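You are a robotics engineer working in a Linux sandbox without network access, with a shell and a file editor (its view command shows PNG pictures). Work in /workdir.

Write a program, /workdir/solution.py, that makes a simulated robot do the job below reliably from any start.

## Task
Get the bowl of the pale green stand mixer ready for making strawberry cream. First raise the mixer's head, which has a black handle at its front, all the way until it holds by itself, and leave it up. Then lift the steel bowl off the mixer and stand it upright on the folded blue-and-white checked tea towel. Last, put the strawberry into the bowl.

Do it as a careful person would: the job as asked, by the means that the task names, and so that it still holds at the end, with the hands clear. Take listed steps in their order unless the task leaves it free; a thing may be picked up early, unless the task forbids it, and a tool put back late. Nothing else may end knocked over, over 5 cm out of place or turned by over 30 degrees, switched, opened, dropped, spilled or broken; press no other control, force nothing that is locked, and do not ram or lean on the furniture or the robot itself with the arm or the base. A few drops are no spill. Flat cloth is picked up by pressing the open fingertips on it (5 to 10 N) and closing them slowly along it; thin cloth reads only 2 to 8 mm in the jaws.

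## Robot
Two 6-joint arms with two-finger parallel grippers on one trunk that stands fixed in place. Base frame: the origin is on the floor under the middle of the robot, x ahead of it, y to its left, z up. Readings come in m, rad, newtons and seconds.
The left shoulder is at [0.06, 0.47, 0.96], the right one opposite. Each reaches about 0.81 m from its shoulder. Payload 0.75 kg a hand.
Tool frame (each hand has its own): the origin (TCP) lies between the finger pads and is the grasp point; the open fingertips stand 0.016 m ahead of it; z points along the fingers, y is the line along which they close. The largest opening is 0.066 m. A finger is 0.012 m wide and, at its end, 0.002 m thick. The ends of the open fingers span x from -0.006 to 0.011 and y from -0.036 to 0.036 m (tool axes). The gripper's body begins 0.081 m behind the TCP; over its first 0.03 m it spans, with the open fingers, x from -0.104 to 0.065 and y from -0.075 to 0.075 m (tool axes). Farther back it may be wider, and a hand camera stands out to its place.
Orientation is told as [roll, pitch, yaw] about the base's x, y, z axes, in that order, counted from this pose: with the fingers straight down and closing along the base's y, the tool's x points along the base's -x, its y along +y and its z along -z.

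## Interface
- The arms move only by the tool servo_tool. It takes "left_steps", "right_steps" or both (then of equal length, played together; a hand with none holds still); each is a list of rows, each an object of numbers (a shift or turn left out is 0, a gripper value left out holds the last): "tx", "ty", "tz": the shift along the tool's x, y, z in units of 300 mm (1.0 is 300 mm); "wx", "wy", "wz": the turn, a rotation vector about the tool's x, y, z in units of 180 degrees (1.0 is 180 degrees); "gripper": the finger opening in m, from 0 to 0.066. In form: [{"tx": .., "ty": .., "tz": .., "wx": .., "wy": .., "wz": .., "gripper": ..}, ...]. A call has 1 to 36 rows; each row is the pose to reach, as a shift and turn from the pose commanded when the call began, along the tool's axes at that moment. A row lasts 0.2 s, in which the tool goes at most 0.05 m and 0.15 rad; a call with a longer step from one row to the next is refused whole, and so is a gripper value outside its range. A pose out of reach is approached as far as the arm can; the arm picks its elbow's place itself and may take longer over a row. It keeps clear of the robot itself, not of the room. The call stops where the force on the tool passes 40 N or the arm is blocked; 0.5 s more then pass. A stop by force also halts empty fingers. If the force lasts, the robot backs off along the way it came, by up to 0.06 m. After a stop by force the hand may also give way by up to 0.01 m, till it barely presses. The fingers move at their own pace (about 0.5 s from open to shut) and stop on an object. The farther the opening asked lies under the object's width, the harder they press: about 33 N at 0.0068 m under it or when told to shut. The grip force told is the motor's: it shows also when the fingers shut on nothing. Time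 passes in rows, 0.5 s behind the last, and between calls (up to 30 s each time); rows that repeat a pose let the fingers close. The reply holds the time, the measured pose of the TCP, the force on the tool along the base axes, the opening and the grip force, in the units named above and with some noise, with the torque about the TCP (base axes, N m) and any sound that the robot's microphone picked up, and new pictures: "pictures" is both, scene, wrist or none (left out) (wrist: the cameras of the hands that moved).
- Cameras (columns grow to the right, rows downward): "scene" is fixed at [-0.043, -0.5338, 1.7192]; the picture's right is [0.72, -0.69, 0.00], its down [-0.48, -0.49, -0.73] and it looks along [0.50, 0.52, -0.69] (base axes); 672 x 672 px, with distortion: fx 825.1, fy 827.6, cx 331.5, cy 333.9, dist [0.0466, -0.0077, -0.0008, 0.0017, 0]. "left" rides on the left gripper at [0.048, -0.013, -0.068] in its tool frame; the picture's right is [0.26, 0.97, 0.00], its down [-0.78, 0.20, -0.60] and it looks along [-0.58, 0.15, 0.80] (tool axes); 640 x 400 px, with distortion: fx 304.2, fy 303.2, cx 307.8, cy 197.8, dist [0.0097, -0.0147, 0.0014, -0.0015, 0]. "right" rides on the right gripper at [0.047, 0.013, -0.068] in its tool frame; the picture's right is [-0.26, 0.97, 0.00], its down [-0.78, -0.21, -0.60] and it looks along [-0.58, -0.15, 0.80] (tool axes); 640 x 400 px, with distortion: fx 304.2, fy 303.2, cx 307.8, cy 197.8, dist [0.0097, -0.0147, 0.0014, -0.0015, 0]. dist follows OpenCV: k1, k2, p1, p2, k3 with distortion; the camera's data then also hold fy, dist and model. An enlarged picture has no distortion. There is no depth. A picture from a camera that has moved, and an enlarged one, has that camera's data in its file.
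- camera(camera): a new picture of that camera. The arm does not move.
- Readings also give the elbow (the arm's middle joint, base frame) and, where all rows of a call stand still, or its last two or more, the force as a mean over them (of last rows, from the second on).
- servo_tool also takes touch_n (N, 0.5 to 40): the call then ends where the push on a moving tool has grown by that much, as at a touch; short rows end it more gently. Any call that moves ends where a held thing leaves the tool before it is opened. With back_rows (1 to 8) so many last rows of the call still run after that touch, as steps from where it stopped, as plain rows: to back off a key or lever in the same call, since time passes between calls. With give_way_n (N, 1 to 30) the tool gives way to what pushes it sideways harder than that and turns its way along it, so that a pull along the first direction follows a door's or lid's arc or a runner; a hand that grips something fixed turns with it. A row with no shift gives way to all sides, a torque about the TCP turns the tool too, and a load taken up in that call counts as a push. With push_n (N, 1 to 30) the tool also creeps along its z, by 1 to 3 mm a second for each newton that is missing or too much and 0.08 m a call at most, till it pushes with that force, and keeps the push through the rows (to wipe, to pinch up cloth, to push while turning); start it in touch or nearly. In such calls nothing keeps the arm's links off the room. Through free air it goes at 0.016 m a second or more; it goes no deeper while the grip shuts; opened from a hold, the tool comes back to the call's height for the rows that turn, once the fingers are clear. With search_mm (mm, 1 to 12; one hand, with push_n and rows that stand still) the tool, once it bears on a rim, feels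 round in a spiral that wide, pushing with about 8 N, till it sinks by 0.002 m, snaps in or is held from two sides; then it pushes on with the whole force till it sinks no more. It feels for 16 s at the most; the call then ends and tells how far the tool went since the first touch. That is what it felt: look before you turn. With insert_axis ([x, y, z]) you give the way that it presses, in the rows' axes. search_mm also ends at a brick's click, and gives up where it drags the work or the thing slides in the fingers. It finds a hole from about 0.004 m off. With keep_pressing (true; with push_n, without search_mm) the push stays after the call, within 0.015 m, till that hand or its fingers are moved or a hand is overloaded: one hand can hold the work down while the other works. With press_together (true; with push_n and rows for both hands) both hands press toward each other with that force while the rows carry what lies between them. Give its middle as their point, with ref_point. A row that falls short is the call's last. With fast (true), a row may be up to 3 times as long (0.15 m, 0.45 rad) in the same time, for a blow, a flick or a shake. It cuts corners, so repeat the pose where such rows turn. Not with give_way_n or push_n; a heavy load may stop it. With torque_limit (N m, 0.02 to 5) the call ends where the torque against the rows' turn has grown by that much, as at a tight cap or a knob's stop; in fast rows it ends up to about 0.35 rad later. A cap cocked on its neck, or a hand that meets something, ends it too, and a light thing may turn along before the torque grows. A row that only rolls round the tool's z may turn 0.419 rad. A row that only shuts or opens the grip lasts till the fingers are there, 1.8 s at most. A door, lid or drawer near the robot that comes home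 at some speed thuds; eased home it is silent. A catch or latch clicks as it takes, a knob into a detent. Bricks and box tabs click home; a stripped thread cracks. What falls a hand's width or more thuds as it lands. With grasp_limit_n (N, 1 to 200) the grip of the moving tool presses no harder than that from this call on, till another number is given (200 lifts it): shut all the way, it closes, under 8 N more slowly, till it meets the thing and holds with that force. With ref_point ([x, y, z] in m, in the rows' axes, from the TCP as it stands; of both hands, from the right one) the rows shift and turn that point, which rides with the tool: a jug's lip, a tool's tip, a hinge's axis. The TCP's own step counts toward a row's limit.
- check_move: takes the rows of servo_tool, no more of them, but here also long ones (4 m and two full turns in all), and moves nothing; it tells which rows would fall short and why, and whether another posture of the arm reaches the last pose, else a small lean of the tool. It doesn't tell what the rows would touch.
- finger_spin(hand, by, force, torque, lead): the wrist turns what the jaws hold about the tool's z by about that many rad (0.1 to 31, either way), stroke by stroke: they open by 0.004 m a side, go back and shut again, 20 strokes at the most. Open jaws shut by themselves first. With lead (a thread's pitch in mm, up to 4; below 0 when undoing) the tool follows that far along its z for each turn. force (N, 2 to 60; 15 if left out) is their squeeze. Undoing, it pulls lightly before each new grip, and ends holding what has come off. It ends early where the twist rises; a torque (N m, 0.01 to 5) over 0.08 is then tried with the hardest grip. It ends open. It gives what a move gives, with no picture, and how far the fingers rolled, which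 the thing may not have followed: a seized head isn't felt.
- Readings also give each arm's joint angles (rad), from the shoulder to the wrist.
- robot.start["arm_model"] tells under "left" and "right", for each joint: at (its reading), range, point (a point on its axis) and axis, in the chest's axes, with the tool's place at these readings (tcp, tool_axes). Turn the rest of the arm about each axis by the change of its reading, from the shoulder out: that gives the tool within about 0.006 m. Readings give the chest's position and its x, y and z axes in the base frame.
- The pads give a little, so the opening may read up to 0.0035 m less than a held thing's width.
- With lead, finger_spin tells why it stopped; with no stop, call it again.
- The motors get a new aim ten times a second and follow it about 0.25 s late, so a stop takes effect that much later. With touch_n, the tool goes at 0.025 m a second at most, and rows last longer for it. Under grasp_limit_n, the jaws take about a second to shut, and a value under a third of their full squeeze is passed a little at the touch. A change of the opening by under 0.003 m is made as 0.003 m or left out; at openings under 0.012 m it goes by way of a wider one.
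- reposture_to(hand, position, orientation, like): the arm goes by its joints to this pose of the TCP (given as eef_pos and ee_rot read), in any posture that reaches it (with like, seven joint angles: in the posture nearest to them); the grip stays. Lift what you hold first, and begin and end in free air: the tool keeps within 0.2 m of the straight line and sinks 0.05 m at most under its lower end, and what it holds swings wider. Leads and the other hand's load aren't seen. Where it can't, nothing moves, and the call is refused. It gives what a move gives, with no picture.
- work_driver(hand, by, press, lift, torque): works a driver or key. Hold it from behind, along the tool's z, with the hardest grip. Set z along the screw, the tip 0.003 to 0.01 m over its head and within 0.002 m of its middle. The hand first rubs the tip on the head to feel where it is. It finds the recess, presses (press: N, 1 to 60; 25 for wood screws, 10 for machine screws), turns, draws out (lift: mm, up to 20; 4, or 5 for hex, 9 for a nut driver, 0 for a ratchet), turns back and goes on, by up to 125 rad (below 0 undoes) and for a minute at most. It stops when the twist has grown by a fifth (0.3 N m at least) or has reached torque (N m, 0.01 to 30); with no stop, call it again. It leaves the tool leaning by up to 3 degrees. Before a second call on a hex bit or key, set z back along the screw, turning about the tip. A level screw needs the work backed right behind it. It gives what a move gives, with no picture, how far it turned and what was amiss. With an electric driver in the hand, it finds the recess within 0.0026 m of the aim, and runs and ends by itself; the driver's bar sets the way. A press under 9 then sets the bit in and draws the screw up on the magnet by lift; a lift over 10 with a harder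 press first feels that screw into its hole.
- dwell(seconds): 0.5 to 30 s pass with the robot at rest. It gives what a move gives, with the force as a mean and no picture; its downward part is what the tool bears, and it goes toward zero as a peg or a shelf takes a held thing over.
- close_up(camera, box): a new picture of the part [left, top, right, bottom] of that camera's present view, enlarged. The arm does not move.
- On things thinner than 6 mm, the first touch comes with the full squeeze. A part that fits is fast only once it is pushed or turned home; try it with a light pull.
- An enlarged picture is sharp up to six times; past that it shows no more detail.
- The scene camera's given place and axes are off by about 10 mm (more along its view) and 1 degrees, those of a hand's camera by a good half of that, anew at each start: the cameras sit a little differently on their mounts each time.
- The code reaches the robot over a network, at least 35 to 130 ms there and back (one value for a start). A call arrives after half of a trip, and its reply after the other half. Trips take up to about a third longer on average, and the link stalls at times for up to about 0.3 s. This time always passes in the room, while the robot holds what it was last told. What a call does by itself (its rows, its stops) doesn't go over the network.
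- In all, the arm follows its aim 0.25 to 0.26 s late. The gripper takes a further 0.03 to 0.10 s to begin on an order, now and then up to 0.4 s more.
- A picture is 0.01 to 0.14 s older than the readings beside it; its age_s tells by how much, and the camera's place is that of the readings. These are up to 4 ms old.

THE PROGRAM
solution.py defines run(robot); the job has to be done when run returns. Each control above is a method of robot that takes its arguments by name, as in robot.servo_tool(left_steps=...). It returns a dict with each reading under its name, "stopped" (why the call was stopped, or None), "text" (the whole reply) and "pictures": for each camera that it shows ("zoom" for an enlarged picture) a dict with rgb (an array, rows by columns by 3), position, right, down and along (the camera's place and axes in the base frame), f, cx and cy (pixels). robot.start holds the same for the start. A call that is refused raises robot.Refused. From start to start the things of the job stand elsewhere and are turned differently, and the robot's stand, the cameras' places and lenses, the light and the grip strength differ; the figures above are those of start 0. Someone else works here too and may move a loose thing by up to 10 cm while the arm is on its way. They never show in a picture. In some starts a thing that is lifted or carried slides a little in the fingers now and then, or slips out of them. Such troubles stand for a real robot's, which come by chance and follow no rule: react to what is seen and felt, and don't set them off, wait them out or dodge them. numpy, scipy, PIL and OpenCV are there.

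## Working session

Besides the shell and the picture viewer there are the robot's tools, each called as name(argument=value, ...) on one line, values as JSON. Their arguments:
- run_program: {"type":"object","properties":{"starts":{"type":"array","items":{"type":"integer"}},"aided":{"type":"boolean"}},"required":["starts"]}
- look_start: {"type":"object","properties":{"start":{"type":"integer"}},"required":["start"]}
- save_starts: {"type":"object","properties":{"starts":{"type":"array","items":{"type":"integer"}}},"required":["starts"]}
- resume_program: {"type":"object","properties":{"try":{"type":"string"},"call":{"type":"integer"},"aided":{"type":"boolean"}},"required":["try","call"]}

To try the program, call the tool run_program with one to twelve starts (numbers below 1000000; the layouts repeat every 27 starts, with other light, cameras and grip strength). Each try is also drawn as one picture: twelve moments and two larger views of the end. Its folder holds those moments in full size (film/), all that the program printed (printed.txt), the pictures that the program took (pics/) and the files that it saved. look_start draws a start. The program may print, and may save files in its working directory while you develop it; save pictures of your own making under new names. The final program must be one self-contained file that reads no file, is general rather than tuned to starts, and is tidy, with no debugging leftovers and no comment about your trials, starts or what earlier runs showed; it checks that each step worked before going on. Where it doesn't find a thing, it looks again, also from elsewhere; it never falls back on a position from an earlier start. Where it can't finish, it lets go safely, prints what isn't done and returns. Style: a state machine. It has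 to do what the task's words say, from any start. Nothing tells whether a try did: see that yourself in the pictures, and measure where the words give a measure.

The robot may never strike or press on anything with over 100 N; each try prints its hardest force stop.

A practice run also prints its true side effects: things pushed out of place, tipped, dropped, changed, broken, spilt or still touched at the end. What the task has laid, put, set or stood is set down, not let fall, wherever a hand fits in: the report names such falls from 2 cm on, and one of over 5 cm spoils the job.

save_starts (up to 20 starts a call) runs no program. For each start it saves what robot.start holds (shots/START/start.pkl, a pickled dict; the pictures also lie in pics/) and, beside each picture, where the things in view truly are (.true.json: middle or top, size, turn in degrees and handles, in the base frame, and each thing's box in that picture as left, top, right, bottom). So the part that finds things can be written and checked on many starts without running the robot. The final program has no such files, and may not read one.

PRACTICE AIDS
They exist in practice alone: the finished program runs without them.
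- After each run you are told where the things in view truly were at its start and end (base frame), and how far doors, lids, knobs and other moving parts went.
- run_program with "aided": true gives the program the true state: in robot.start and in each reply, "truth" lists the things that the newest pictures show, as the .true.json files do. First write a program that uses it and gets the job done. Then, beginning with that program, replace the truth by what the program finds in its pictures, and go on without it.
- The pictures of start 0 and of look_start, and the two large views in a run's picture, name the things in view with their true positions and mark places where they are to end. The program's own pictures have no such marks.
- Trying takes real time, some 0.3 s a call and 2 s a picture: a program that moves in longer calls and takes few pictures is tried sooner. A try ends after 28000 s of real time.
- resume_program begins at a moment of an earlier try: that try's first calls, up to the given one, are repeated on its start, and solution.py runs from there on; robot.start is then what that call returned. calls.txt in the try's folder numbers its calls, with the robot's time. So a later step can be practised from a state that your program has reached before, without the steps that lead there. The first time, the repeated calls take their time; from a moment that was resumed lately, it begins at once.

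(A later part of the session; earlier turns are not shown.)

```bash
cd /workdir/dev && wc -l *.py && cat build.sh && cat a_base.py b_shapes.py
```

```text
   160 a_base.py
     6 an10.py
    16 an5.py
    18 an5b.py
    28 an8.py
    15 an9.py
    54 b_shapes.py
   208 c_view.py
    12 col.py
   344 d_arm.py
    23 e1.py
    24 e2.py
    19 e3.py
    26 e4.py
    22 e5.py
   310 e_world.py
     9 ed.py
   436 f_plan.py
    90 fit2.py
    39 fit3.py
    52 fit_head.py
   521 g_job.py
    22 geo.py
    14 grid.py
    82 kin.py
    22 ov.py
    15 p1.py
     9 p2.py
    17 p3.py
    17 p4.py
    14 p5.py
     9 p6.py
    20 p7.py
    19 t1.py
     4 t10.py
     3 t11.py
    15 t12.py
    12 t13.py
    19 t14.py
    53 t15.py
     5 t16.py
     5 t17.py
    11 t18.py
     8 t19.py
    10 t2.py
    17 t20.py
    27 t21.py
    19 t22.py
    15 t23.py
    15 t24.py
    19 t25.py
    11 t26.py
    10 t3.py
    14 t4.py
     6 t5.py
     7 t6.py
    12 t7.py
    15 t8.py
    14 t9.py
    30 util.py
    42 vis.py
     1 x0.py
    14 x1.py
    12 x10.py
     1 x11.py
    10 x12.py
    12 x13.py
     8 x14.py
    14 x15.py
     1 x16.py
    14 x17.py
     3 x18.py
    19 x2.py
    11 x3.py
    29 x4.py
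    30 x5.py
    14 x6.py
    15 x7.py
     6 x8.py
    25 x9.py
   130 z_dev.py
  3479 total
#!/bin/bash
# build.sh [final] | build.sh dev [extra.py] [state.pkl first_state]
cd /workdir/dev
cat a_base.py b_shapes.py c_view.py d_arm.py e_world.py f_plan.py g_job.py > ../solution.py
if [ "$1" = dev ]; then cat z_dev.py >> ../solution.py; [ -n "$2" ] && [ "$2" != - ] && cat $2 >> ../solution.py
 if [ -n "$3" ]; then echo "RESUME='$(base64 -w0 $3)'; FIRST='$4'" >> ../solution.py; fi; fi
python -m py_compile ../solution.py
import contextlib
import copy
import itertools

import cv2
import numpy as np
from scipy.optimize import least_squares
from scipy.spatial import ConvexHull
from scipy.spatial.transform import Rotation

# ---------------------------------------------------------------- choosing


def first_found(results):
    return next((result for result in results if result is not None), None)


def by_cost(options):
    """Options sorted by their first item."""
    return sorted(options, key=lambda option: option[0])


def cheapest(options):
    """The option whose first item is least, or None."""
    return min(options, key=lambda option: option[0], default=None)


# ---------------------------------------------------------------- geometry

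UP = np.array([0.0, 0.0, 1.0])
FLAT = np.array([1.0, 1.0, 0.0])
DEG = np.pi / 180
norm, inv = np.linalg.norm, np.linalg.inv


def unit(v):
    return np.asarray(v, float) / norm(v)


def turn(vector):
    """Rotation matrix of a rotation vector."""
    return cv2.Rodrigues(np.asarray(vector, float))[0]


def turn_vector(matrix):
    return cv2.Rodrigues(np.ascontiguousarray(matrix))[0].ravel()


def about_y(a):
    return np.array([[np.cos(a), 0, np.sin(a)], [0, 1, 0], [-np.sin(a), 0, np.cos(a)]])


def about_z(a):
    return np.array([[np.cos(a), -np.sin(a), 0], [np.sin(a), np.cos(a), 0], [0, 0, 1]])


def heading(a):
    return np.array([np.cos(a), np.sin(a), 0.0])


def azimuth(v):
    return np.arctan2(v[1], v[0])


def tool_axes(pointing, closing):
    """Tool orientation with the fingers along `pointing`, closing as near `closing` as possible."""
    z = unit(pointing)
    y = unit(closing - z * (z @ closing))
    return np.column_stack([np.cross(y, z), y, z])


def pose(position=(0, 0, 0), axes=np.eye(3)):
    matrix = np.eye(4)
    matrix[:3, :3], matrix[:3, 3] = axes, position
    return matrix


def placed(matrix, points):
    return np.asarray(points) @ matrix[:3, :3].T + matrix[:3, 3]


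def shifted(matrix, shift):
    return pose(matrix[:3, 3] + shift, matrix[:3, :3])


def nudged(matrix, x):
    """A pose shifted by x[:3] and turned by x[3:] about its own origin."""
    return pose(matrix[:3, 3] + x[:3], turn(x[3:]) @ matrix[:3, :3])


def gap(a, b):
    """The nudge that takes pose a to pose b."""
    return np.r_[b[:3, 3] - a[:3, 3], turn_vector(b[:3, :3] @ a[:3, :3].T)]


def mirrored(points):
    return np.vstack([points, np.array(points) * [1, -1, 1]])


def ring(radius, z, count=32):
    return np.array([heading(a) * radius + UP * z for a in np.arange(count) * 2 * np.pi / count])


def lattice(xs, ys, zs, pitch):
    ticks = [np.linspace(a, b, int(np.ceil((b - a) / pitch)) + 1) for a, b in (xs, ys, zs)]
    return np.array(np.meshgrid(*ticks)).reshape(3, -1).T


class Solid:
    """The convex hull of some points."""

    def __init__(self, points):
        self.points = np.asarray(points, float)
        self.hull = ConvexHull(self.points)
        self.planes = np.unique(self.hull.equations.round(6), axis=0)

    def distance(self, points):
        """A lower bound of each point's distance; negative inside."""
        return (points @ self.planes[:, :3].T + self.planes[:, 3]).max(-1)

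    def hides(self, eye, points, margin=0.0):
        """Whether the solid, grown by margin, lies between the eye and each point."""
        start = self.planes[:, :3] @ eye + self.planes[:, 3] - margin
        slope = (points - eye) @ self.planes[:, :3].T
        t = -start / np.where(np.abs(slope) < 1e-9, 1e-9, slope)
        enter = np.where(slope < 0, t, 0).max(1)
        leave = np.where(slope >= 0, t, 1).min(1)
        return enter < leave

    def outline(self, eye, pitch):
        """Points of the silhouette, with its direction and the outward normal at each."""
        faces = self.hull.equations
        seen = faces[:, :3] @ eye + faces[:, 3] > 0
        rows = []
        for face, corner in zip(*np.nonzero(seen[:, None] & ~seen[self.hull.neighbors])):
            a, b = self.points[np.delete(self.hull.simplices[face], corner)]
            outward = faces[face, :3] + faces[self.hull.neighbors[face, corner], :3]
            count = max(1, round(norm(b - a) / pitch))
            rows += [(a + (b - a) * (k + 0.5) / count, unit(b - a), outward) for k in range(count)]
        return np.array(rows).reshape(-1, 3, 3)


def tube_outline(path, radius, eye, pitch):
    """Like Solid.outline, for a round rod bent along a path."""
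    rows = []
    for a, b in zip(path[:-1], path[1:]):
        count = max(1, round(norm(b - a) / pitch))
        for k in range(count):
            middle = a + (b - a) * (k + 0.5) / count
            across = unit(np.cross(b - a, middle - eye))
            rows += [(middle + s * radius * across, unit(b - a), s * across) for s in (1, -1)]
    return np.array(rows)


def circle_outline(middle, radius):
    """Like Solid.outline, for a circle round the z axis of a pose."""
    outward = ring(1.0, 0.0, 90) @ middle[:3, :3].T
    return np.stack([middle[:3, 3] + radius * outward, np.cross(middle[:3, 2], outward), outward], 1)


# ---------------------------------------------------------------- shapes (m)
# All work is laid out in the mixer's frame: origin on the head's hinge, x toward the handle, z up.

HEAD = mirrored([
    (-0.0307, 0.046, 0.028), (-0.026, 0.0523, 0.029), (-0.0334, 0.0584, 0.1), (-0.0335, 0.042, 0.114),
    (0.001, 0.0544, -0.003), (0.005, 0.0622, 0.0006), (-0.005, 0.0625, 0.109), (-0.021, 0.0565, 0.1156),
    (0.225, 0.0543, 0.116), (0.219, 0.062, 0.111), (0.25, 0.0555, -0.0037), (0.251, 0.0639, 0.002),
    (0.2665, 0.059, 0.075), (0.269, 0.04, -0.0032), (0.2703, 0.0562, 0.0033), (0.2744, 0.0488, 0.0768)])
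HANDLE = np.array([(x, y, 0.056) for x, y in (
    (0.277, -0.034), (0.293, -0.034), (0.299, -0.0315), (0.3015, -0.0255),
    (0.3015, 0.0255), (0.299, 0.0315), (0.293, 0.034), (0.277, 0.034))])
HANDLE_RADIUS = 0.005
HEAD_TRAVEL = 50 * DEG
BEATER = mirrored([(x, y, z) for x in (0.2, 0.21)
                   for y, z in ((0.026, -0.17), (0.055, -0.125), (0.06, -0.065), (0.01, -0.04))])
HUB = np.vstack([ring(0.048, z, 12) for z in (0, -0.024)]) + [0.205, 0, 0]
COLUMN = mirrored([(x, 0.055, z) for x in (-0.035, 0.08) for z in (-0.2, 0)])
FOOT = mirrored([(x, y - inset, z) for z, inset in ((-0.233, 0.006), (-0.215, 0), (-0.197, 0.011))
                 for x, y in ((-0.038 + inset, 0.095), (-0.008, 0.124), (0.282, 0.124), (0.312 - inset, 0.095))])
TABLE, FOOT_TOP, SEAT_TOP, SEAT_RADIUS = -0.233, -0.197, -0.192, 0.05
USUAL_TABLE_HEIGHT = 0.75
ROUND_MIXER = np.array([(0.3, -0.22, TABLE), (0.45, 0, TABLE), (0.05, -0.25, TABLE), (0.25, 0.25, TABLE)])

# The bowl is placed by the middle of its rim; its wall is given as (radius, height).
SEAT = np.array([0.205, 0.0, -0.042])
BOWL_WALL = np.array([(0.1, 0), (0.0985, -0.045), (0.09, -0.085), (0.072, -0.117), (0.047, -0.14), (0, -0.14)])
BOWL = np.vstack([ring(r, z, 20) for r, z in BOWL_WALL[:-1]] + [ring(0.055, -0.15, 12)])
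BOWL_HANDLE = np.array([(0, y, z) for y in (0.11, 0.125, 0.137) for z in (-0.015, -0.05, -0.085)])
BOWL_RADIUS, BOWL_HEIGHT, BOWL_DEPTH = 0.0985, 0.15, 0.14
BOWL_MIDDLE, BOWL_FOOT, BOWL_TIPPED = -UP * BOWL_HEIGHT / 2, -UP * BOWL_HEIGHT, 44 * DEG
TOWEL_SIDE, TOWEL_HEIGHT = 0.158, 0.017
TOWEL = lattice((-TOWEL_SIDE / 2, TOWEL_SIDE / 2), (-TOWEL_SIDE / 2, TOWEL_SIDE / 2), (0.005, 0.01), 1)
BERRY_RADIUS, BERRY_HEIGHT, BERRY_AREA = 0.017, 0.036, 0.000846
HELD_BERRY = np.vstack([ring(0.02, z, 12) for z in (-0.012, 0.02)])

# The hand in its tool frame: rail, both cameras and the wrist motor; then one shut finger, and its outline.
HAND_BOXES = (((-0.019, 0.019), (-0.075, 0.075), (-0.095, -0.07)), ((0.041, 0.064), (-0.024, 0.024), (-0.09, -0.068)),
              ((-0.112, -0.036), (-0.021, 0.021), (-0.133, -0.095)), ((-0.036, 0.02), (-0.025, 0.025), (-0.22, -0.095)))
HAND_BODY, FINE_HAND_BODY = (np.vstack([lattice(*box, pitch) for box in HAND_BOXES]) for pitch in (0.026, 0.013))
FINGER = np.array([(x, y, z) for z, xs, ys in (
    (0.016, (-0.003, 0.009), (0, 0.002)), (0, (-0.009, 0.013), (0.0015, 0.009)),
    (-0.015, (-0.015, 0.016), (0.003, 0.016)), (-0.03, (-0.022, 0.02), (0.0045, 0.023)),
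    (-0.045, (-0.027, 0.028), (0.006, 0.026)), (-0.06, (-0.02, 0.02), (0.007, 0.026))) for x in xs for y in ys])
FINGER_WEDGE = np.array([
    (-0.0013, 0, 0.016), (0.0084, 0, 0.016), (-0.003, 0.002, 0.016), (0.0084, 0.0016, 0.016),
    (-0.0279, 0.0069, -0.06), (0.025, 0.0302, -0.06), (-0.0142, 0.0369, -0.06), (0.0234, 0.0346, -0.06)])
OPEN = 0.066


def fingers(opening, shape=FINGER):
    """The two fingers' points, one row of them for each finger."""
    return mirrored(shape + [0, opening / 2, 0]).reshape(2, -1, 3)
```

```bash
cd /workdir/dev && cat c_view.py d_arm.py
```

```text
# ---------------------------------------------------------------- pictures

KEPT_GRADIENTS = 6


def camera_pose(picture):
    return pose(picture["position"], np.column_stack([picture[k] for k in ("right", "down", "along")]))


class View:
    """A picture seen from a camera pose, with the pixels marked that the robot's own parts hide."""

    def __init__(self, picture, camera, occluders=()):
        self.camera, self.eye = camera, camera[:3, 3]
        self.focal = np.array([picture["f"], picture.get("fy", picture["f"])])
        self.centre = np.array([picture["cx"], picture["cy"]])
        self.distortion = np.array(picture.get("dist", np.zeros(5)), float)
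        r, g, b = cv2.split(cv2.GaussianBlur(np.asarray(picture["rgb"], np.float32), (0, 0), 0.7))
        self.maps = {"green": 8 * (g - 0.77 * r - 0.23 * b) / (g + 25), "dark": -np.sqrt(g) / 4,
                     "blue": 1.5 * np.log((b + 20) / (r + 20)), "red": np.log((r + 15) / (np.maximum(g, b) + 15))}
        self.gradients = {}
        self.hidden = np.zeros(g.shape, np.uint8)
        for points in occluders:
            points = points[(points - self.eye) @ camera[:3, 2] > 0.004]
            if len(points) > 2:
                cv2.fillConvexPoly(self.hidden, cv2.convexHull(self.project(points).astype(np.int32)), 1)
        self.hidden = cv2.dilate(self.hidden, np.ones((9, 9)))

    def seen_from(self, camera):
        other = copy.copy(self)
        other.camera, other.eye = camera, camera[:3, 3]
        return other

    def moved(self, x, centre):
        """The same picture, its camera shifted by x[:3] and turned by x[3:] about a centre."""
        return self.seen_from(nudged(pose(centre), x) @ shifted(self.camera, -centre))

    def project(self, points):
        local = (np.asarray(points) - self.eye) @ self.camera[:3, :3]
        x, y = np.moveaxis(local[..., :2] / np.maximum(local[..., 2:], 1e-3), -1, 0)
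        k1, k2, p1, p2 = self.distortion[:4]
        r = x * x + y * y
        bent = np.stack([x * (k1 * r + k2 * r * r) + 2 * p1 * x * y + p2 * (r + 2 * x * x),
                         y * (k1 * r + k2 * r * r) + 2 * p2 * x * y + p1 * (r + 2 * y * y)], -1)
        return (np.stack([x, y], -1) + bent * (r < 2.5)[..., None]) * self.focal + self.centre

    def rays(self, pixels):
        matrix = np.array([[self.focal[0], 0, self.centre[0]], [0, self.focal[1], self.centre[1]], [0, 0, 1]])
        flat = cv2.undistortPoints(np.asarray(pixels, float).reshape(-1, 1, 2), matrix, self.distortion)
        rays = np.insert(flat.reshape(-1, 2), 2, 1.0, axis=1) @ self.camera[:3, :3].T
        return rays / norm(rays, axis=1, keepdims=True)

    def at_height(self, pixels, z):
        rays = self.rays(pixels)
        return self.eye + rays * ((z - self.eye[2]) / np.minimum(rays[:, 2], -1e-3))[:, None]

    def shows(self, points, border=0):
        """Whether each point falls inside the picture and beside the fingers, or within a border of it."""
        u, v = self.project(points).T
        height, width = self.hidden.shape
        inside = (np.minimum(u, v) > 3 - border) & (u < width - 4 + border) & (v < height - 4 + border)
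        hidden = self.hidden[np.clip(v, 0, height - 1).astype(int), np.clip(u, 0, width - 1).astype(int)]
        return inside & ((points - self.eye) @ self.camera[:3, 2] > 0.015) & ((hidden == 0) | (border > 0))

    def normals(self, rows):
        """An outline's outward normals in the picture."""
        pixels = self.project(rows[:, 0])
        along, outward = (self.project(rows[:, 0] + 1e-4 * rows[:, k]) - pixels for k in (1, 2))
        normals = along[:, ::-1] * [1, -1]
        return normals * (np.where((outward * normals).sum(1) < 0, -1, 1) / (norm(normals, axis=1) + 1e-12))[:, None]

    def gradient(self, name, blur):
        """A map's blurred gradient, scaled so that an edge gives its contrast. Hidden pixels are left out."""
        if (name, blur) not in self.gradients:
            if len(self.gradients) >= KEPT_GRADIENTS:
                self.gradients.clear()
            seen = cv2.erode(1 - self.hidden, np.ones((3, 3))).astype(np.float32)
            self.gradients[name, blur] = [
                cv2.GaussianBlur(cv2.Sobel(self.maps[name], -1, dx, 1 - dx) * seen, (0, 0), blur) * blur * 0.31
                for dx in (1, 0)]
        return self.gradients[name, blur]

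    def edge_score(self, cue, pixels, normals, blur):
        """How well an outline lies on edges, for many placings of it (pixels: points, 2, placings).

        The cue names the map that is higher inside the outline; "any" takes a step in either direction.
        """
        u, v = pixels[:, 0].astype(np.float32), pixels[:, 1].astype(np.float32)

        def step(name):
            gx, gy = (cv2.remap(g, u, v, cv2.INTER_LINEAR) for g in self.gradient(name, blur))
            return -gx * normals[:, :1] - gy * normals[:, 1:]

        contrast = np.hypot(step("dark"), step("blue")) if cue == "any" else np.maximum(step(cue), 0)
        hidden = cv2.remap(self.hidden, u, v, cv2.INTER_NEAREST, borderValue=1)
        return np.where(hidden, 0.3, firmness(0.6 * contrast)).sum(0)

    def edge_contrast(self, cue, pixels, normals, reach):
        """Contrast of an edge on each normal, for offsets from -reach to reach in half pixels."""
        half = 3 if cue == "any" else 5
        offsets = np.arange(-2 * reach - half, 2 * reach + half + 1) / 2
        u, v = np.moveaxis(pixels[:, None] + normals[:, None] * offsets[:, None], -1, 0).astype(np.float32)
        kernel = np.r_[1:half + 1, 0, -half:0][None] / (half * (half + 1) / 2)

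        def step(name):
            line = cv2.remap(self.maps[name], u, v, cv2.INTER_LINEAR, borderMode=cv2.BORDER_REPLICATE)
            return cv2.filter2D(line, -1, kernel)[:, half:-half]

        contrast = 2 * np.hypot(step("dark"), step("blue")) if cue == "any" else np.maximum(step(cue), 0)
        return contrast * (cv2.remap(self.hidden, u, v, cv2.INTER_NEAREST, borderValue=1)[:, half:-half] == 0)


def firmness(contrast):
    """How surely a step of that contrast is an edge, from 0 to 1."""
    return contrast * contrast / (contrast * contrast + 0.09)


class Fit:
    """Moves a view's camera so that known outlines fall on the picture's edges.

    outlines(view) gives {name: (cue, rows of point, direction, outward)}. The camera may move by
    spread @ z, z being about unit size, with turns taken about centre. Afterwards x is that move, view the
    moved view and found[name] the number of outline points that lie on an edge, out of tried[name].
    """

    def __init__(self, view, outlines, spread, centre):
        self.start, self.outlines, self.spread, self.centre = view, outlines, spread, centre
        self.z = np.zeros(spread.shape[1])
        self.knowledge = np.zeros((len(self.z), len(self.z)))
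        self.found, self.tried = {}, {}
        chance = np.random.default_rng(0)
        reach = 130
        while reach > 9:
            reach = 0.4 * self.search(reach, chance)
        for reach in (6, 4, 3, 3):
            self.refine(reach)
        self.x = spread @ self.z
        self.view = view.moved(self.x, centre)

    def linearise(self, border):
        """For each outline: its name, cue, pixels, their outward normals and how z shifts them."""
        view = self.start.moved(self.spread @ self.z, self.centre)
        others = [self.start.moved(self.spread @ (self.z + d), self.centre) for d in np.eye(len(self.z)) * 1e-3]
        parts = []
        for name, (cue, rows) in self.outlines(view).items():
            self.found[name] = self.tried[name] = 0
            rows = rows[view.shows(rows[:, 0], border)]
            if len(rows):
                points = rows[:, 0]
                pixels = view.project(points)
                shifts = np.stack([(v.project(points) - pixels) * 1e3 for v in others], -1)
                parts.append((name, cue, pixels, view.normals(rows), shifts))
        return parts

    def search(self, reach, chance):
        """Coarse step: samples camera moves and narrows in on those that put most outline on edges."""
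        parts = self.linearise(int(reach / 2))
        if not parts:
            return 0
        shifts = np.vstack([part[4] for part in parts])
        moment = np.einsum("nak,nal->kl", shifts, shifts) / len(shifts)
        reach = min(reach, 3 * np.sqrt(np.linalg.eigvalsh(moment)[-1]))
        blur = max(1.5, reach / 10)
        mean = np.zeros(len(self.z))
        cover = inv(0.5 * np.eye(len(mean)) + moment / (0.6 * reach) ** 2)
        for count in (2500, 800, 500, 500):
            steps = np.vstack([mean, chance.multivariate_normal(mean, cover, count)])
            score = sum(self.start.edge_score(cue, pixels[..., None] + shift @ steps.T, normals, blur)
                        for _, cue, pixels, normals, shift in parts)
            best = steps[np.argsort(0.004 * ((steps + self.z) ** 2).sum(1) - score / len(shifts))[:20]]
            mean, cover = best[0], np.atleast_2d(np.cov(best.T)) + 0.05 * cover
        self.z = self.z + mean
        return reach

    def refine(self, reach):
        """Fine step: robust least squares on the nearest edges."""
        parts = self.linearise(0)
        if not parts:
            return
        names = np.concatenate([[part[0]] * len(part[2]) for part in parts])
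        contrast = np.vstack([self.start.edge_contrast(cue, pixels, normals, reach)
                              for _, cue, pixels, normals, _ in parts])
        slope = np.vstack([np.einsum("na,nak->nk", normals, shifts) for *_, normals, shifts in parts])
        offsets = np.arange(-2 * reach, 2 * reach + 1) / 2
        peak = contrast.max(1)
        near = np.abs(offsets - offsets[(contrast * (1 - 0.04 * np.abs(offsets))).argmax(1)][:, None]) <= 2
        weight = near * np.maximum(contrast - 0.6 * peak[:, None], 0) + 1e-9
        miss, sure = weight @ offsets / weight.sum(1), firmness(peak)
        step = np.zeros(len(self.z))
        for _ in range(4):
            trust = 0.06 * sure * (sure > 0.3) / (1 + ((miss - slope @ step) / (reach / 3)) ** 2)
            self.knowledge = slope.T @ (slope * trust[:, None])
            step = np.linalg.solve(self.knowledge + np.eye(len(step)), slope.T @ (trust * miss) - self.z)
        self.z = self.z + step
        on_edge = (sure > 0.4) & (np.abs(miss - slope @ step) < 1.8)
        for name in self.found:
            self.found[name], self.tried[name] = int(on_edge[names == name].sum()), int((names == name).sum())

    def carry(self, thing):
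        """Where a thing is if it has moved, and not the camera."""
        return self.start.camera @ inv(self.view.camera) @ thing

    def holds(self, name, least, share=0.5):
        """Whether enough of an outline, or with None of all of them, lies on edges."""
        names = [n for n in self.found if name in (n, None)]
        return sum(self.found[n] for n in names) >= max(least, share * sum(self.tried[n] for n in names))


# ---------------------------------------------------------------- the arms

UPPER_ARM, FOREARM, HAND_LENGTH, ELBOW_OFFSET = 0.3059, 0.3, 0.2, 0.196
JOINT_LOW = np.array([-2.93, -1.7, 0.4, -2.93, -1.72, -2.93])
JOINT_HIGH = np.array([2.93, 1.12, 2.98, 2.93, 2.08, 2.93])
JOINT_SPARE = 0.07
STRAIGHT_ELBOW, STRAIGHT_ELBOW_LADEN, STRAIGHT_ELBOW_SINKING = 1.1, 1.55, 0.9
SOFTNESS = np.array([1, 1, 1, 2, 2, 2])
MOST_SAG = np.array([0.02, 0.035, 0.025, 0.03, 0.03, 0.03])
BOWL_LOAD = np.array([0.03, 0.03, 0.018, 0.06, 0.06, 0.33])
LOAD_DOUBT = np.array([0.006, 0.012, 0.008, 0.015, 0.015, 0.015])
LADEN_REACH = 0.495
LOST_AIM, PAUSE_ROWS = 0.075, 1.5
LINK_RADIUS = 0.035
STAND_FRONT, STAND_TOP = 0.115, -0.11


class Trouble(Exception):
    """A step did not work out."""


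def linkage(q):
    """Elbow, wrist and tool pose for six joint angles, counted from the shoulder."""
    swivel = about_z(q[0])
    forearm = swivel @ about_y(q[1] + q[2])
    elbow = swivel @ about_y(q[1] + ELBOW_OFFSET)[:, 2] * UPPER_ARM
    wrist = elbow + forearm[:, 2] * FOREARM
    axes = forearm @ about_z(q[3]) @ about_y(q[4]) @ about_z(q[5])
    return elbow, wrist, pose(wrist + axes[:, 2] * HAND_LENGTH, axes)


def postures(tool):
    """The joint angles that put the tool at a pose counted from the shoulder."""
    wrist = tool[:3, 3] - tool[:3, 2] * HAND_LENGTH
    cosine = (wrist @ wrist - UPPER_ARM ** 2 - FOREARM ** 2) / (2 * UPPER_ARM * FOREARM)
    if abs(cosine) > 1:
        return []
    bend = np.arccos(cosine)
    lean = np.arctan2(norm(wrist[:2]), wrist[2]) - np.arctan2(FOREARM * np.sin(bend), UPPER_ARM + FOREARM * cosine)
    m = (about_z(azimuth(wrist)) @ about_y(lean + bend)).T @ tool[:3, :3]
    options = [np.array([azimuth(wrist), lean - ELBOW_OFFSET, bend + ELBOW_OFFSET, azimuth(s * m[:, 2]),
                         s * np.arccos(np.clip(m[2, 2], -1, 1)), np.arctan2(s * m[2, 1], -s * m[2, 0])])
               for s in (1, -1)]
    return [q for q in options if (q > JOINT_LOW).all() and (q < JOINT_HIGH).all()]


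def nearest_posture(tool, q):
    return min(postures(tool), key=lambda option: np.abs(option - q).sum(), default=None)


def eased_posture(tool, q, shoulder=JOINT_LOW[1]):
    """Joint angles near q that come close to a pose, with the shoulder not raised beyond an angle; and their miss."""
    def miss(p):
        return np.r_[gap(linkage(p)[2], tool) * [1, 1, 2, 0.12, 0.12, 0.12], 0.004 * (p - q)]

    low, high = JOINT_LOW - JOINT_SPARE, JOINT_HIGH + JOINT_SPARE
    low[1] = min(shoulder, JOINT_HIGH[1])
    result = least_squares(miss, np.clip(q, low + 1e-6, high - 1e-6), bounds=(low, high), max_nfev=15)
    return result.x, norm(result.fun)


def joint_steps(a, b, pitch):
    """Joint angles on the straight way from a to b, without a."""
    return list(np.linspace(a, b, int(np.abs(b - a).max() / pitch) + 2)[1:])


def droop(q):
    """How far each motor's aim lies from its joint when the empty arm rests."""
    return np.array([0, 0.0126 - 0.07 * norm(linkage(q)[1][:2]), 0.003, 0, -0.006, 0])


def in_strokes(path, straight, hold_tip):
    """A path in which a nearly straight arm turns shoulder and elbow only both up or both down.

    Turning against each other, their friction would read as a collision. The wrist keeps the hand's
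    orientation through the strokes, or with hold_tip its place.
    """
    def bent_to(q, pair):
        wrist, tool = linkage(np.r_[q[0], pair, q[3:]])[1], linkage(q)[2]
        axes = tool[:3, :3]
        if hold_tip:
            axes = turn(np.cross(axes[:, 2], unit(tool[:3, 3] - wrist))) @ axes
        posture = nearest_posture(pose(wrist + axes[:, 2] * HAND_LENGTH, axes), q)
        return posture if posture is not None and np.abs(posture - q).max() < 0.3 else np.r_[q[0], pair, q[3:]]

    fine = [q for a, b in zip(path, path[1:]) for q in joint_steps(a, b, 0.015)]
    result, last = [path[0]], path[0]
    for k, q in enumerate(fine, 1):
        if q[2] > straight:
            result.append(q)
        elif k == len(fine) or (np.abs(q - last) > [0.06, 0.03, 0.05, 0.15, 0.15, 0.15]).any():
            pair = result[-1][1:3]
            rising, sinking = (q[1:3] - pair).min() < -0.007, (q[1:3] - pair).max() > 0.007
            if rising:
                pair = np.minimum(q[1:3], pair - 0.005)
                result.append(bent_to((last + q) / 2 if sinking else q, pair))
            if sinking or not rising:
                result.append(bent_to(q, np.maximum(q[1:3], pair + 0.005) if sinking else pair))
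        else:
            continue
        last = q
    return result


class Arm:
    """One arm. Joint angles are the true ones and poses lie in the mixer's frame, as far as both are known."""

    def __init__(self, robot, side, estimate):
        self.robot, self.side, self.estimate = robot, side, estimate
        self.shoulder = np.add(robot.start["chest position"], robot.start["arm_model"][side]["point"][1])
        self.signs = np.array([-1, 1, 1, -1, 1, -1]) if side == "left" else np.ones(6)
        self.read(robot.start)
        self.rest = self.reading.copy()
        self.mount = inv(pose(self.shoulder) @ linkage(self.reading)[2]) @ camera_pose(robot.start["pictures"][side])
        self.calibrated = self.oriented = False
        self.aim = self.reading + droop(self.reading)
        self.sag, self.load, self.burden, self.overloaded = np.zeros(6), np.zeros(6), None, False
        self.straight, self.least_opening = STRAIGHT_ELBOW, 0.0

    def read(self, reply):
        self.reading = np.delete(reply[self.side + "_joint angles"], 2) * self.signs
        self.opening, self.force = reply[self.side + "_width"], np.array(reply[self.side + "_wrist_force"])

    @property
    def joints(self):
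        return self.reading + self.estimate[self.side]

    @property
    def holding(self):
        return self.least_opening > 0

    @property
    def parked(self):
        return self.rest + self.estimate[self.side]

    @property
    def root(self):
        return self.estimate.base @ pose(self.shoulder)

    @property
    def tool(self):
        return self.tool_at(self.joints)

    def tool_at(self, q):
        return self.root @ linkage(q)[2]

    def parts(self, q):
        """The tool pose and the centre line of the links."""
        elbow, wrist, tool = linkage(q)
        line = np.vstack([np.linspace(0.5 * elbow, elbow, 4), np.linspace(elbow, wrist, 8)[1:]])
        return self.root @ tool, placed(self.root, line)

    def silhouettes(self):
        """Point sets whose hulls cover the arm."""
        tool, line = self.parts(self.joints)
        box = lattice(*[(-LINK_RADIUS, LINK_RADIUS)] * 3, 1)
        return [np.vstack([line[a] + box, line[b] + box]) for a, b in ((0, 3), (3, -1))] + [
            placed(tool, HAND_BODY), placed(tool, fingers(self.opening).reshape(-1, 3))]

    def off_stand(self, points):
        """How far points keep from the platform that carries the arms."""
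        x, _, z = placed(inv(self.root), points).T
        return np.maximum(x - STAND_FRONT, z - STAND_TOP).min()

    def postures(self, tool):
        return postures(inv(self.root) @ tool)

    def trace(self, tools, q, eased=False):
        """Joint angles for a run of nearby poses, going on from q; None if the arm cannot follow them."""
        path = []
        for tool in inv(self.root) @ tools:
            nearest = nearest_posture(tool, q)
            if nearest is None or np.abs(nearest - q).max() > 0.9:
                nearest, miss = eased_posture(tool, q) if eased else (None, np.inf)
                if miss > 0.015:
                    return None
            path.append(nearest)
            q = nearest
        return path

    def call(self, control, **arguments):
        try:
            reply = control(**arguments)
        except self.robot.Refused as refusal:
            raise Trouble(f"the {self.side} arm refused a move ({refusal})")
        self.read(reply)
        if reply["stopped"]:
            self.aim = self.reading.copy()
        if self.opening < self.least_opening:
            self.least_opening = 0.0
            raise Trouble(f"the {self.side} hand lost its hold")
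        return reply

    def command(self, rows, **options):
        return self.call(self.robot.servo_tool, **{self.side + "_steps": rows}, **options)

    def skip_to(self, aim):
        """Goes to a nearby aim by the joints, which also leads through a straight wrist."""
        self.aim, tool = aim, pose(self.shoulder) @ linkage(aim)[2]
        self.call(self.robot.reposture_to, hand=self.side, position=tool[:3, 3].tolist(),
                  orientation=Rotation.from_matrix(tool[:3, :3] * [-1, 1, -1]).as_euler("xyz").tolist(),
                  like=np.insert(aim * self.signs, 2, 0.0).tolist())

    def renew_aim(self):
        """In free air: starts afresh from the joints if the motors' aim cannot be where it is reckoned to be."""
        if np.abs(self.aim - self.reading - droop(self.reading)).max() > LOST_AIM:
            self.sag = np.zeros(6)
            self.skip_to(self.resting_aim(self.reading))

    def resting_aim(self, q):
        return q + droop(q) + self.sag + self.load

    def dead_band(self, q):
        """How much more or less a motor has to be asked for before its joint slides."""
        shoulder = 0.004 + 0.034 * norm(linkage(q)[1][:2]) + 0.2 * min(abs(self.load[1]), 0.04)
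        return np.array([0.003, shoulder, 0.008, 0.003, 0.005, 0.003])

    def aims_for(self, path):
        """Motor aims for a path of readings, each joint led through its dead band, and each joint's last way.

        An aim is repeated where the arm should pause: at the end of a stroke, and at the very end.
        """
        turning_point, band = self.reading, self.dead_band(self.reading)
        slack = np.clip(self.aim - self.resting_aim(self.reading), -band, band)
        way, aims = np.zeros(6), [self.aim]
        for last, goal in zip(path, path[1:]):
            for q in joint_steps(last, goal, 0.02):
                moving = (np.abs(q - turning_point) > 0.0025) | ((q - turning_point) * way > 0)
                way, before = np.where(moving, np.sign(q - turning_point), way), way
                turning_point = np.where(moving, q, turning_point)
                if q[2] < self.straight and moving[1] != moving[2]:
                    way[1:3] = way[1] if moving[1] else way[2]
                if q[2] < self.straight and way[1] * before[1] < 0:
                    aims.append(aims[-1])
                aim = self.resting_aim(q) + np.where(way == 0, slack, self.dead_band(q) * way)
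                aims += joint_steps(aims[-1], aim, 0.005)
        return aims + aims[-1:], way

    def follow(self, aims, pace, floor=None):
        """Plays motor aims as rows of servo_tool; False if the move was stopped or fell short.

        With a floor it goes row by row, and counts the last aim as reached once the hand has sunk that low.
        """
        tools = [linkage(aim)[2] for aim in aims]
        steps = np.array([np.r_[norm(gap(a, b).reshape(2, 3), axis=1) / [0.036, 0.11], np.abs(q - p) / 0.14].max()
                          for a, b, p, q in zip(tools, tools[1:], aims, aims[1:])])
        paces = [min(pace, 0.4) if aim[2] < self.straight else pace for aim in aims[1:]]
        length = np.cumsum(np.r_[0, np.where(steps < 1e-7, PAUSE_ROWS, steps / paces)])
        marks = np.searchsorted(length, np.linspace(0, length[-1], int(length[-1]) + 2)[1:])
        origin, count = tools[0], 36 if floor is None else 1
        for first in range(0, len(marks), count):
            part = marks[first:first + count]
            rows = [gap(pose(), inv(origin) @ tools[mark]) / np.repeat([0.3, np.pi], 3) for mark in part]
            self.aim, origin = aims[part[-1]], tools[part[-1]]
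            reply = self.command([dict(zip(("tx", "ty", "tz", "wx", "wy", "wz"), row.tolist())) for row in rows])
            if reply["stopped"]:
                return False
            if "would meet" in reply["text"]:
                self.aim = self.resting_aim(self.reading)
                raise Trouble(f"the {self.side} arm came too near the robot itself")
            if "out of reach" in reply["text"]:
                reached = linkage(self.resting_aim(self.reading))[2]
                done = first + np.argmin([norm(gap(reached, tools[mark])) for mark in part])
                self.skip_to(aims[marks[min(done + 3, len(marks) - 1)]])
                return False
            if floor is not None and self.tool[2, 3] < floor:
                self.aim = aims[-1]
                break
        return True

    def bearable(self, q):
        """Joint angles like q in which elbow and wrist take over what an overloaded shoulder cannot raise."""
        shoulder = self.joints[1]
        return eased_posture(linkage(q)[2], q, shoulder)[0] if self.overloaded and q[1] < shoulder else q

    def play(self, path, pace=1.0, loaded=False, hold_tip=False, floor=None):
        """Moves through a list of joint angles and notes the sag, or the load; False if the move was stopped."""
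        if self.burden is not None:
            usual = self.usual_load()
            far_out = norm(linkage(self.reading)[1][:2]) > LADEN_REACH
            self.overloaded |= far_out or self.load[1] < usual[1] - 1.5 * LOAD_DOUBT[1]
            self.load = np.clip(self.load, usual - LOAD_DOUBT, usual + LOAD_DOUBT)
        readings = [self.reading] + [self.bearable(q) - self.estimate[self.side] for q in path]
        aims, way = self.aims_for(in_strokes(readings, self.straight, hold_tip))
        if not self.follow(aims, pace, floor):
            self.overloaded = self.burden is not None
            return False
        lead, band = self.aim - self.resting_aim(self.reading), self.dead_band(self.reading)
        if np.abs(lead).max() > 0.15:
            other = nearest_posture(linkage(self.aim)[2], self.reading)
            self.aim = self.aim if other is None else other
            return True
        surplus = lead - np.where(way == 0, np.clip(lead, -band, band), band * way)
        if loaded or self.burden is not None:
            self.load = self.load + surplus
        else:
            self.sag = np.clip(self.sag + surplus, -MOST_SAG, MOST_SAG)
        return True

    def rates(self, direction, point=(0, 0, 0)):
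        """How fast each joint carries a point of the hand in a direction."""
        return np.array([(placed(self.tool_at(self.joints + d), point) - placed(self.tool, point)) @ direction
                         for d in np.eye(6) * 1e-4]) * 1e4

    def usual_load(self):
        return BOWL_LOAD * self.rates(UP, self.burden)

    def take_up(self, burden):
        """Bears the bowl's weight, which hangs at that point of the tool frame."""
        self.burden, self.straight = burden, STRAIGHT_ELBOW_LADEN
        self.load = self.usual_load()

    def put_down(self):
        self.burden, self.load, self.overloaded = None, np.zeros(6), False

    def direct_load(self, direction, most):
        """Turns the lead that bears a load into one that presses in that direction only, and no longer than most."""
        rates = self.rates(direction)
        length = min(rates @ self.load, most - rates @ (self.sag + droop(self.reading)))
        self.load = SOFTNESS * rates * length / (rates @ (SOFTNESS * rates))

    @property
    def stretching_force(self):
        """The part of the force reading that points away from the shoulder."""
        return self.force @ unit(linkage(self.reading)[1])

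    def unload(self):
        """Stops bearing on what the hand holds."""
        if self.load.any():
            self.put_down()
            self.follow(list(np.linspace(self.aim, self.resting_aim(self.reading), 12)), 0.4)

    def open(self, opening=OPEN):
        self.least_opening = 0.0
        self.command([{"gripper": opening}] * 3)

    def grasp(self, least, most, force=200):
        """Shuts the fingers; True if they stop between these openings. From then on a slip is noticed."""
        self.command([{"gripper": 0.0}] * (3 if force > 10 else 9), grasp_limit_n=force)
        held = least < self.opening < most
        self.least_opening = least * held
        return held
```

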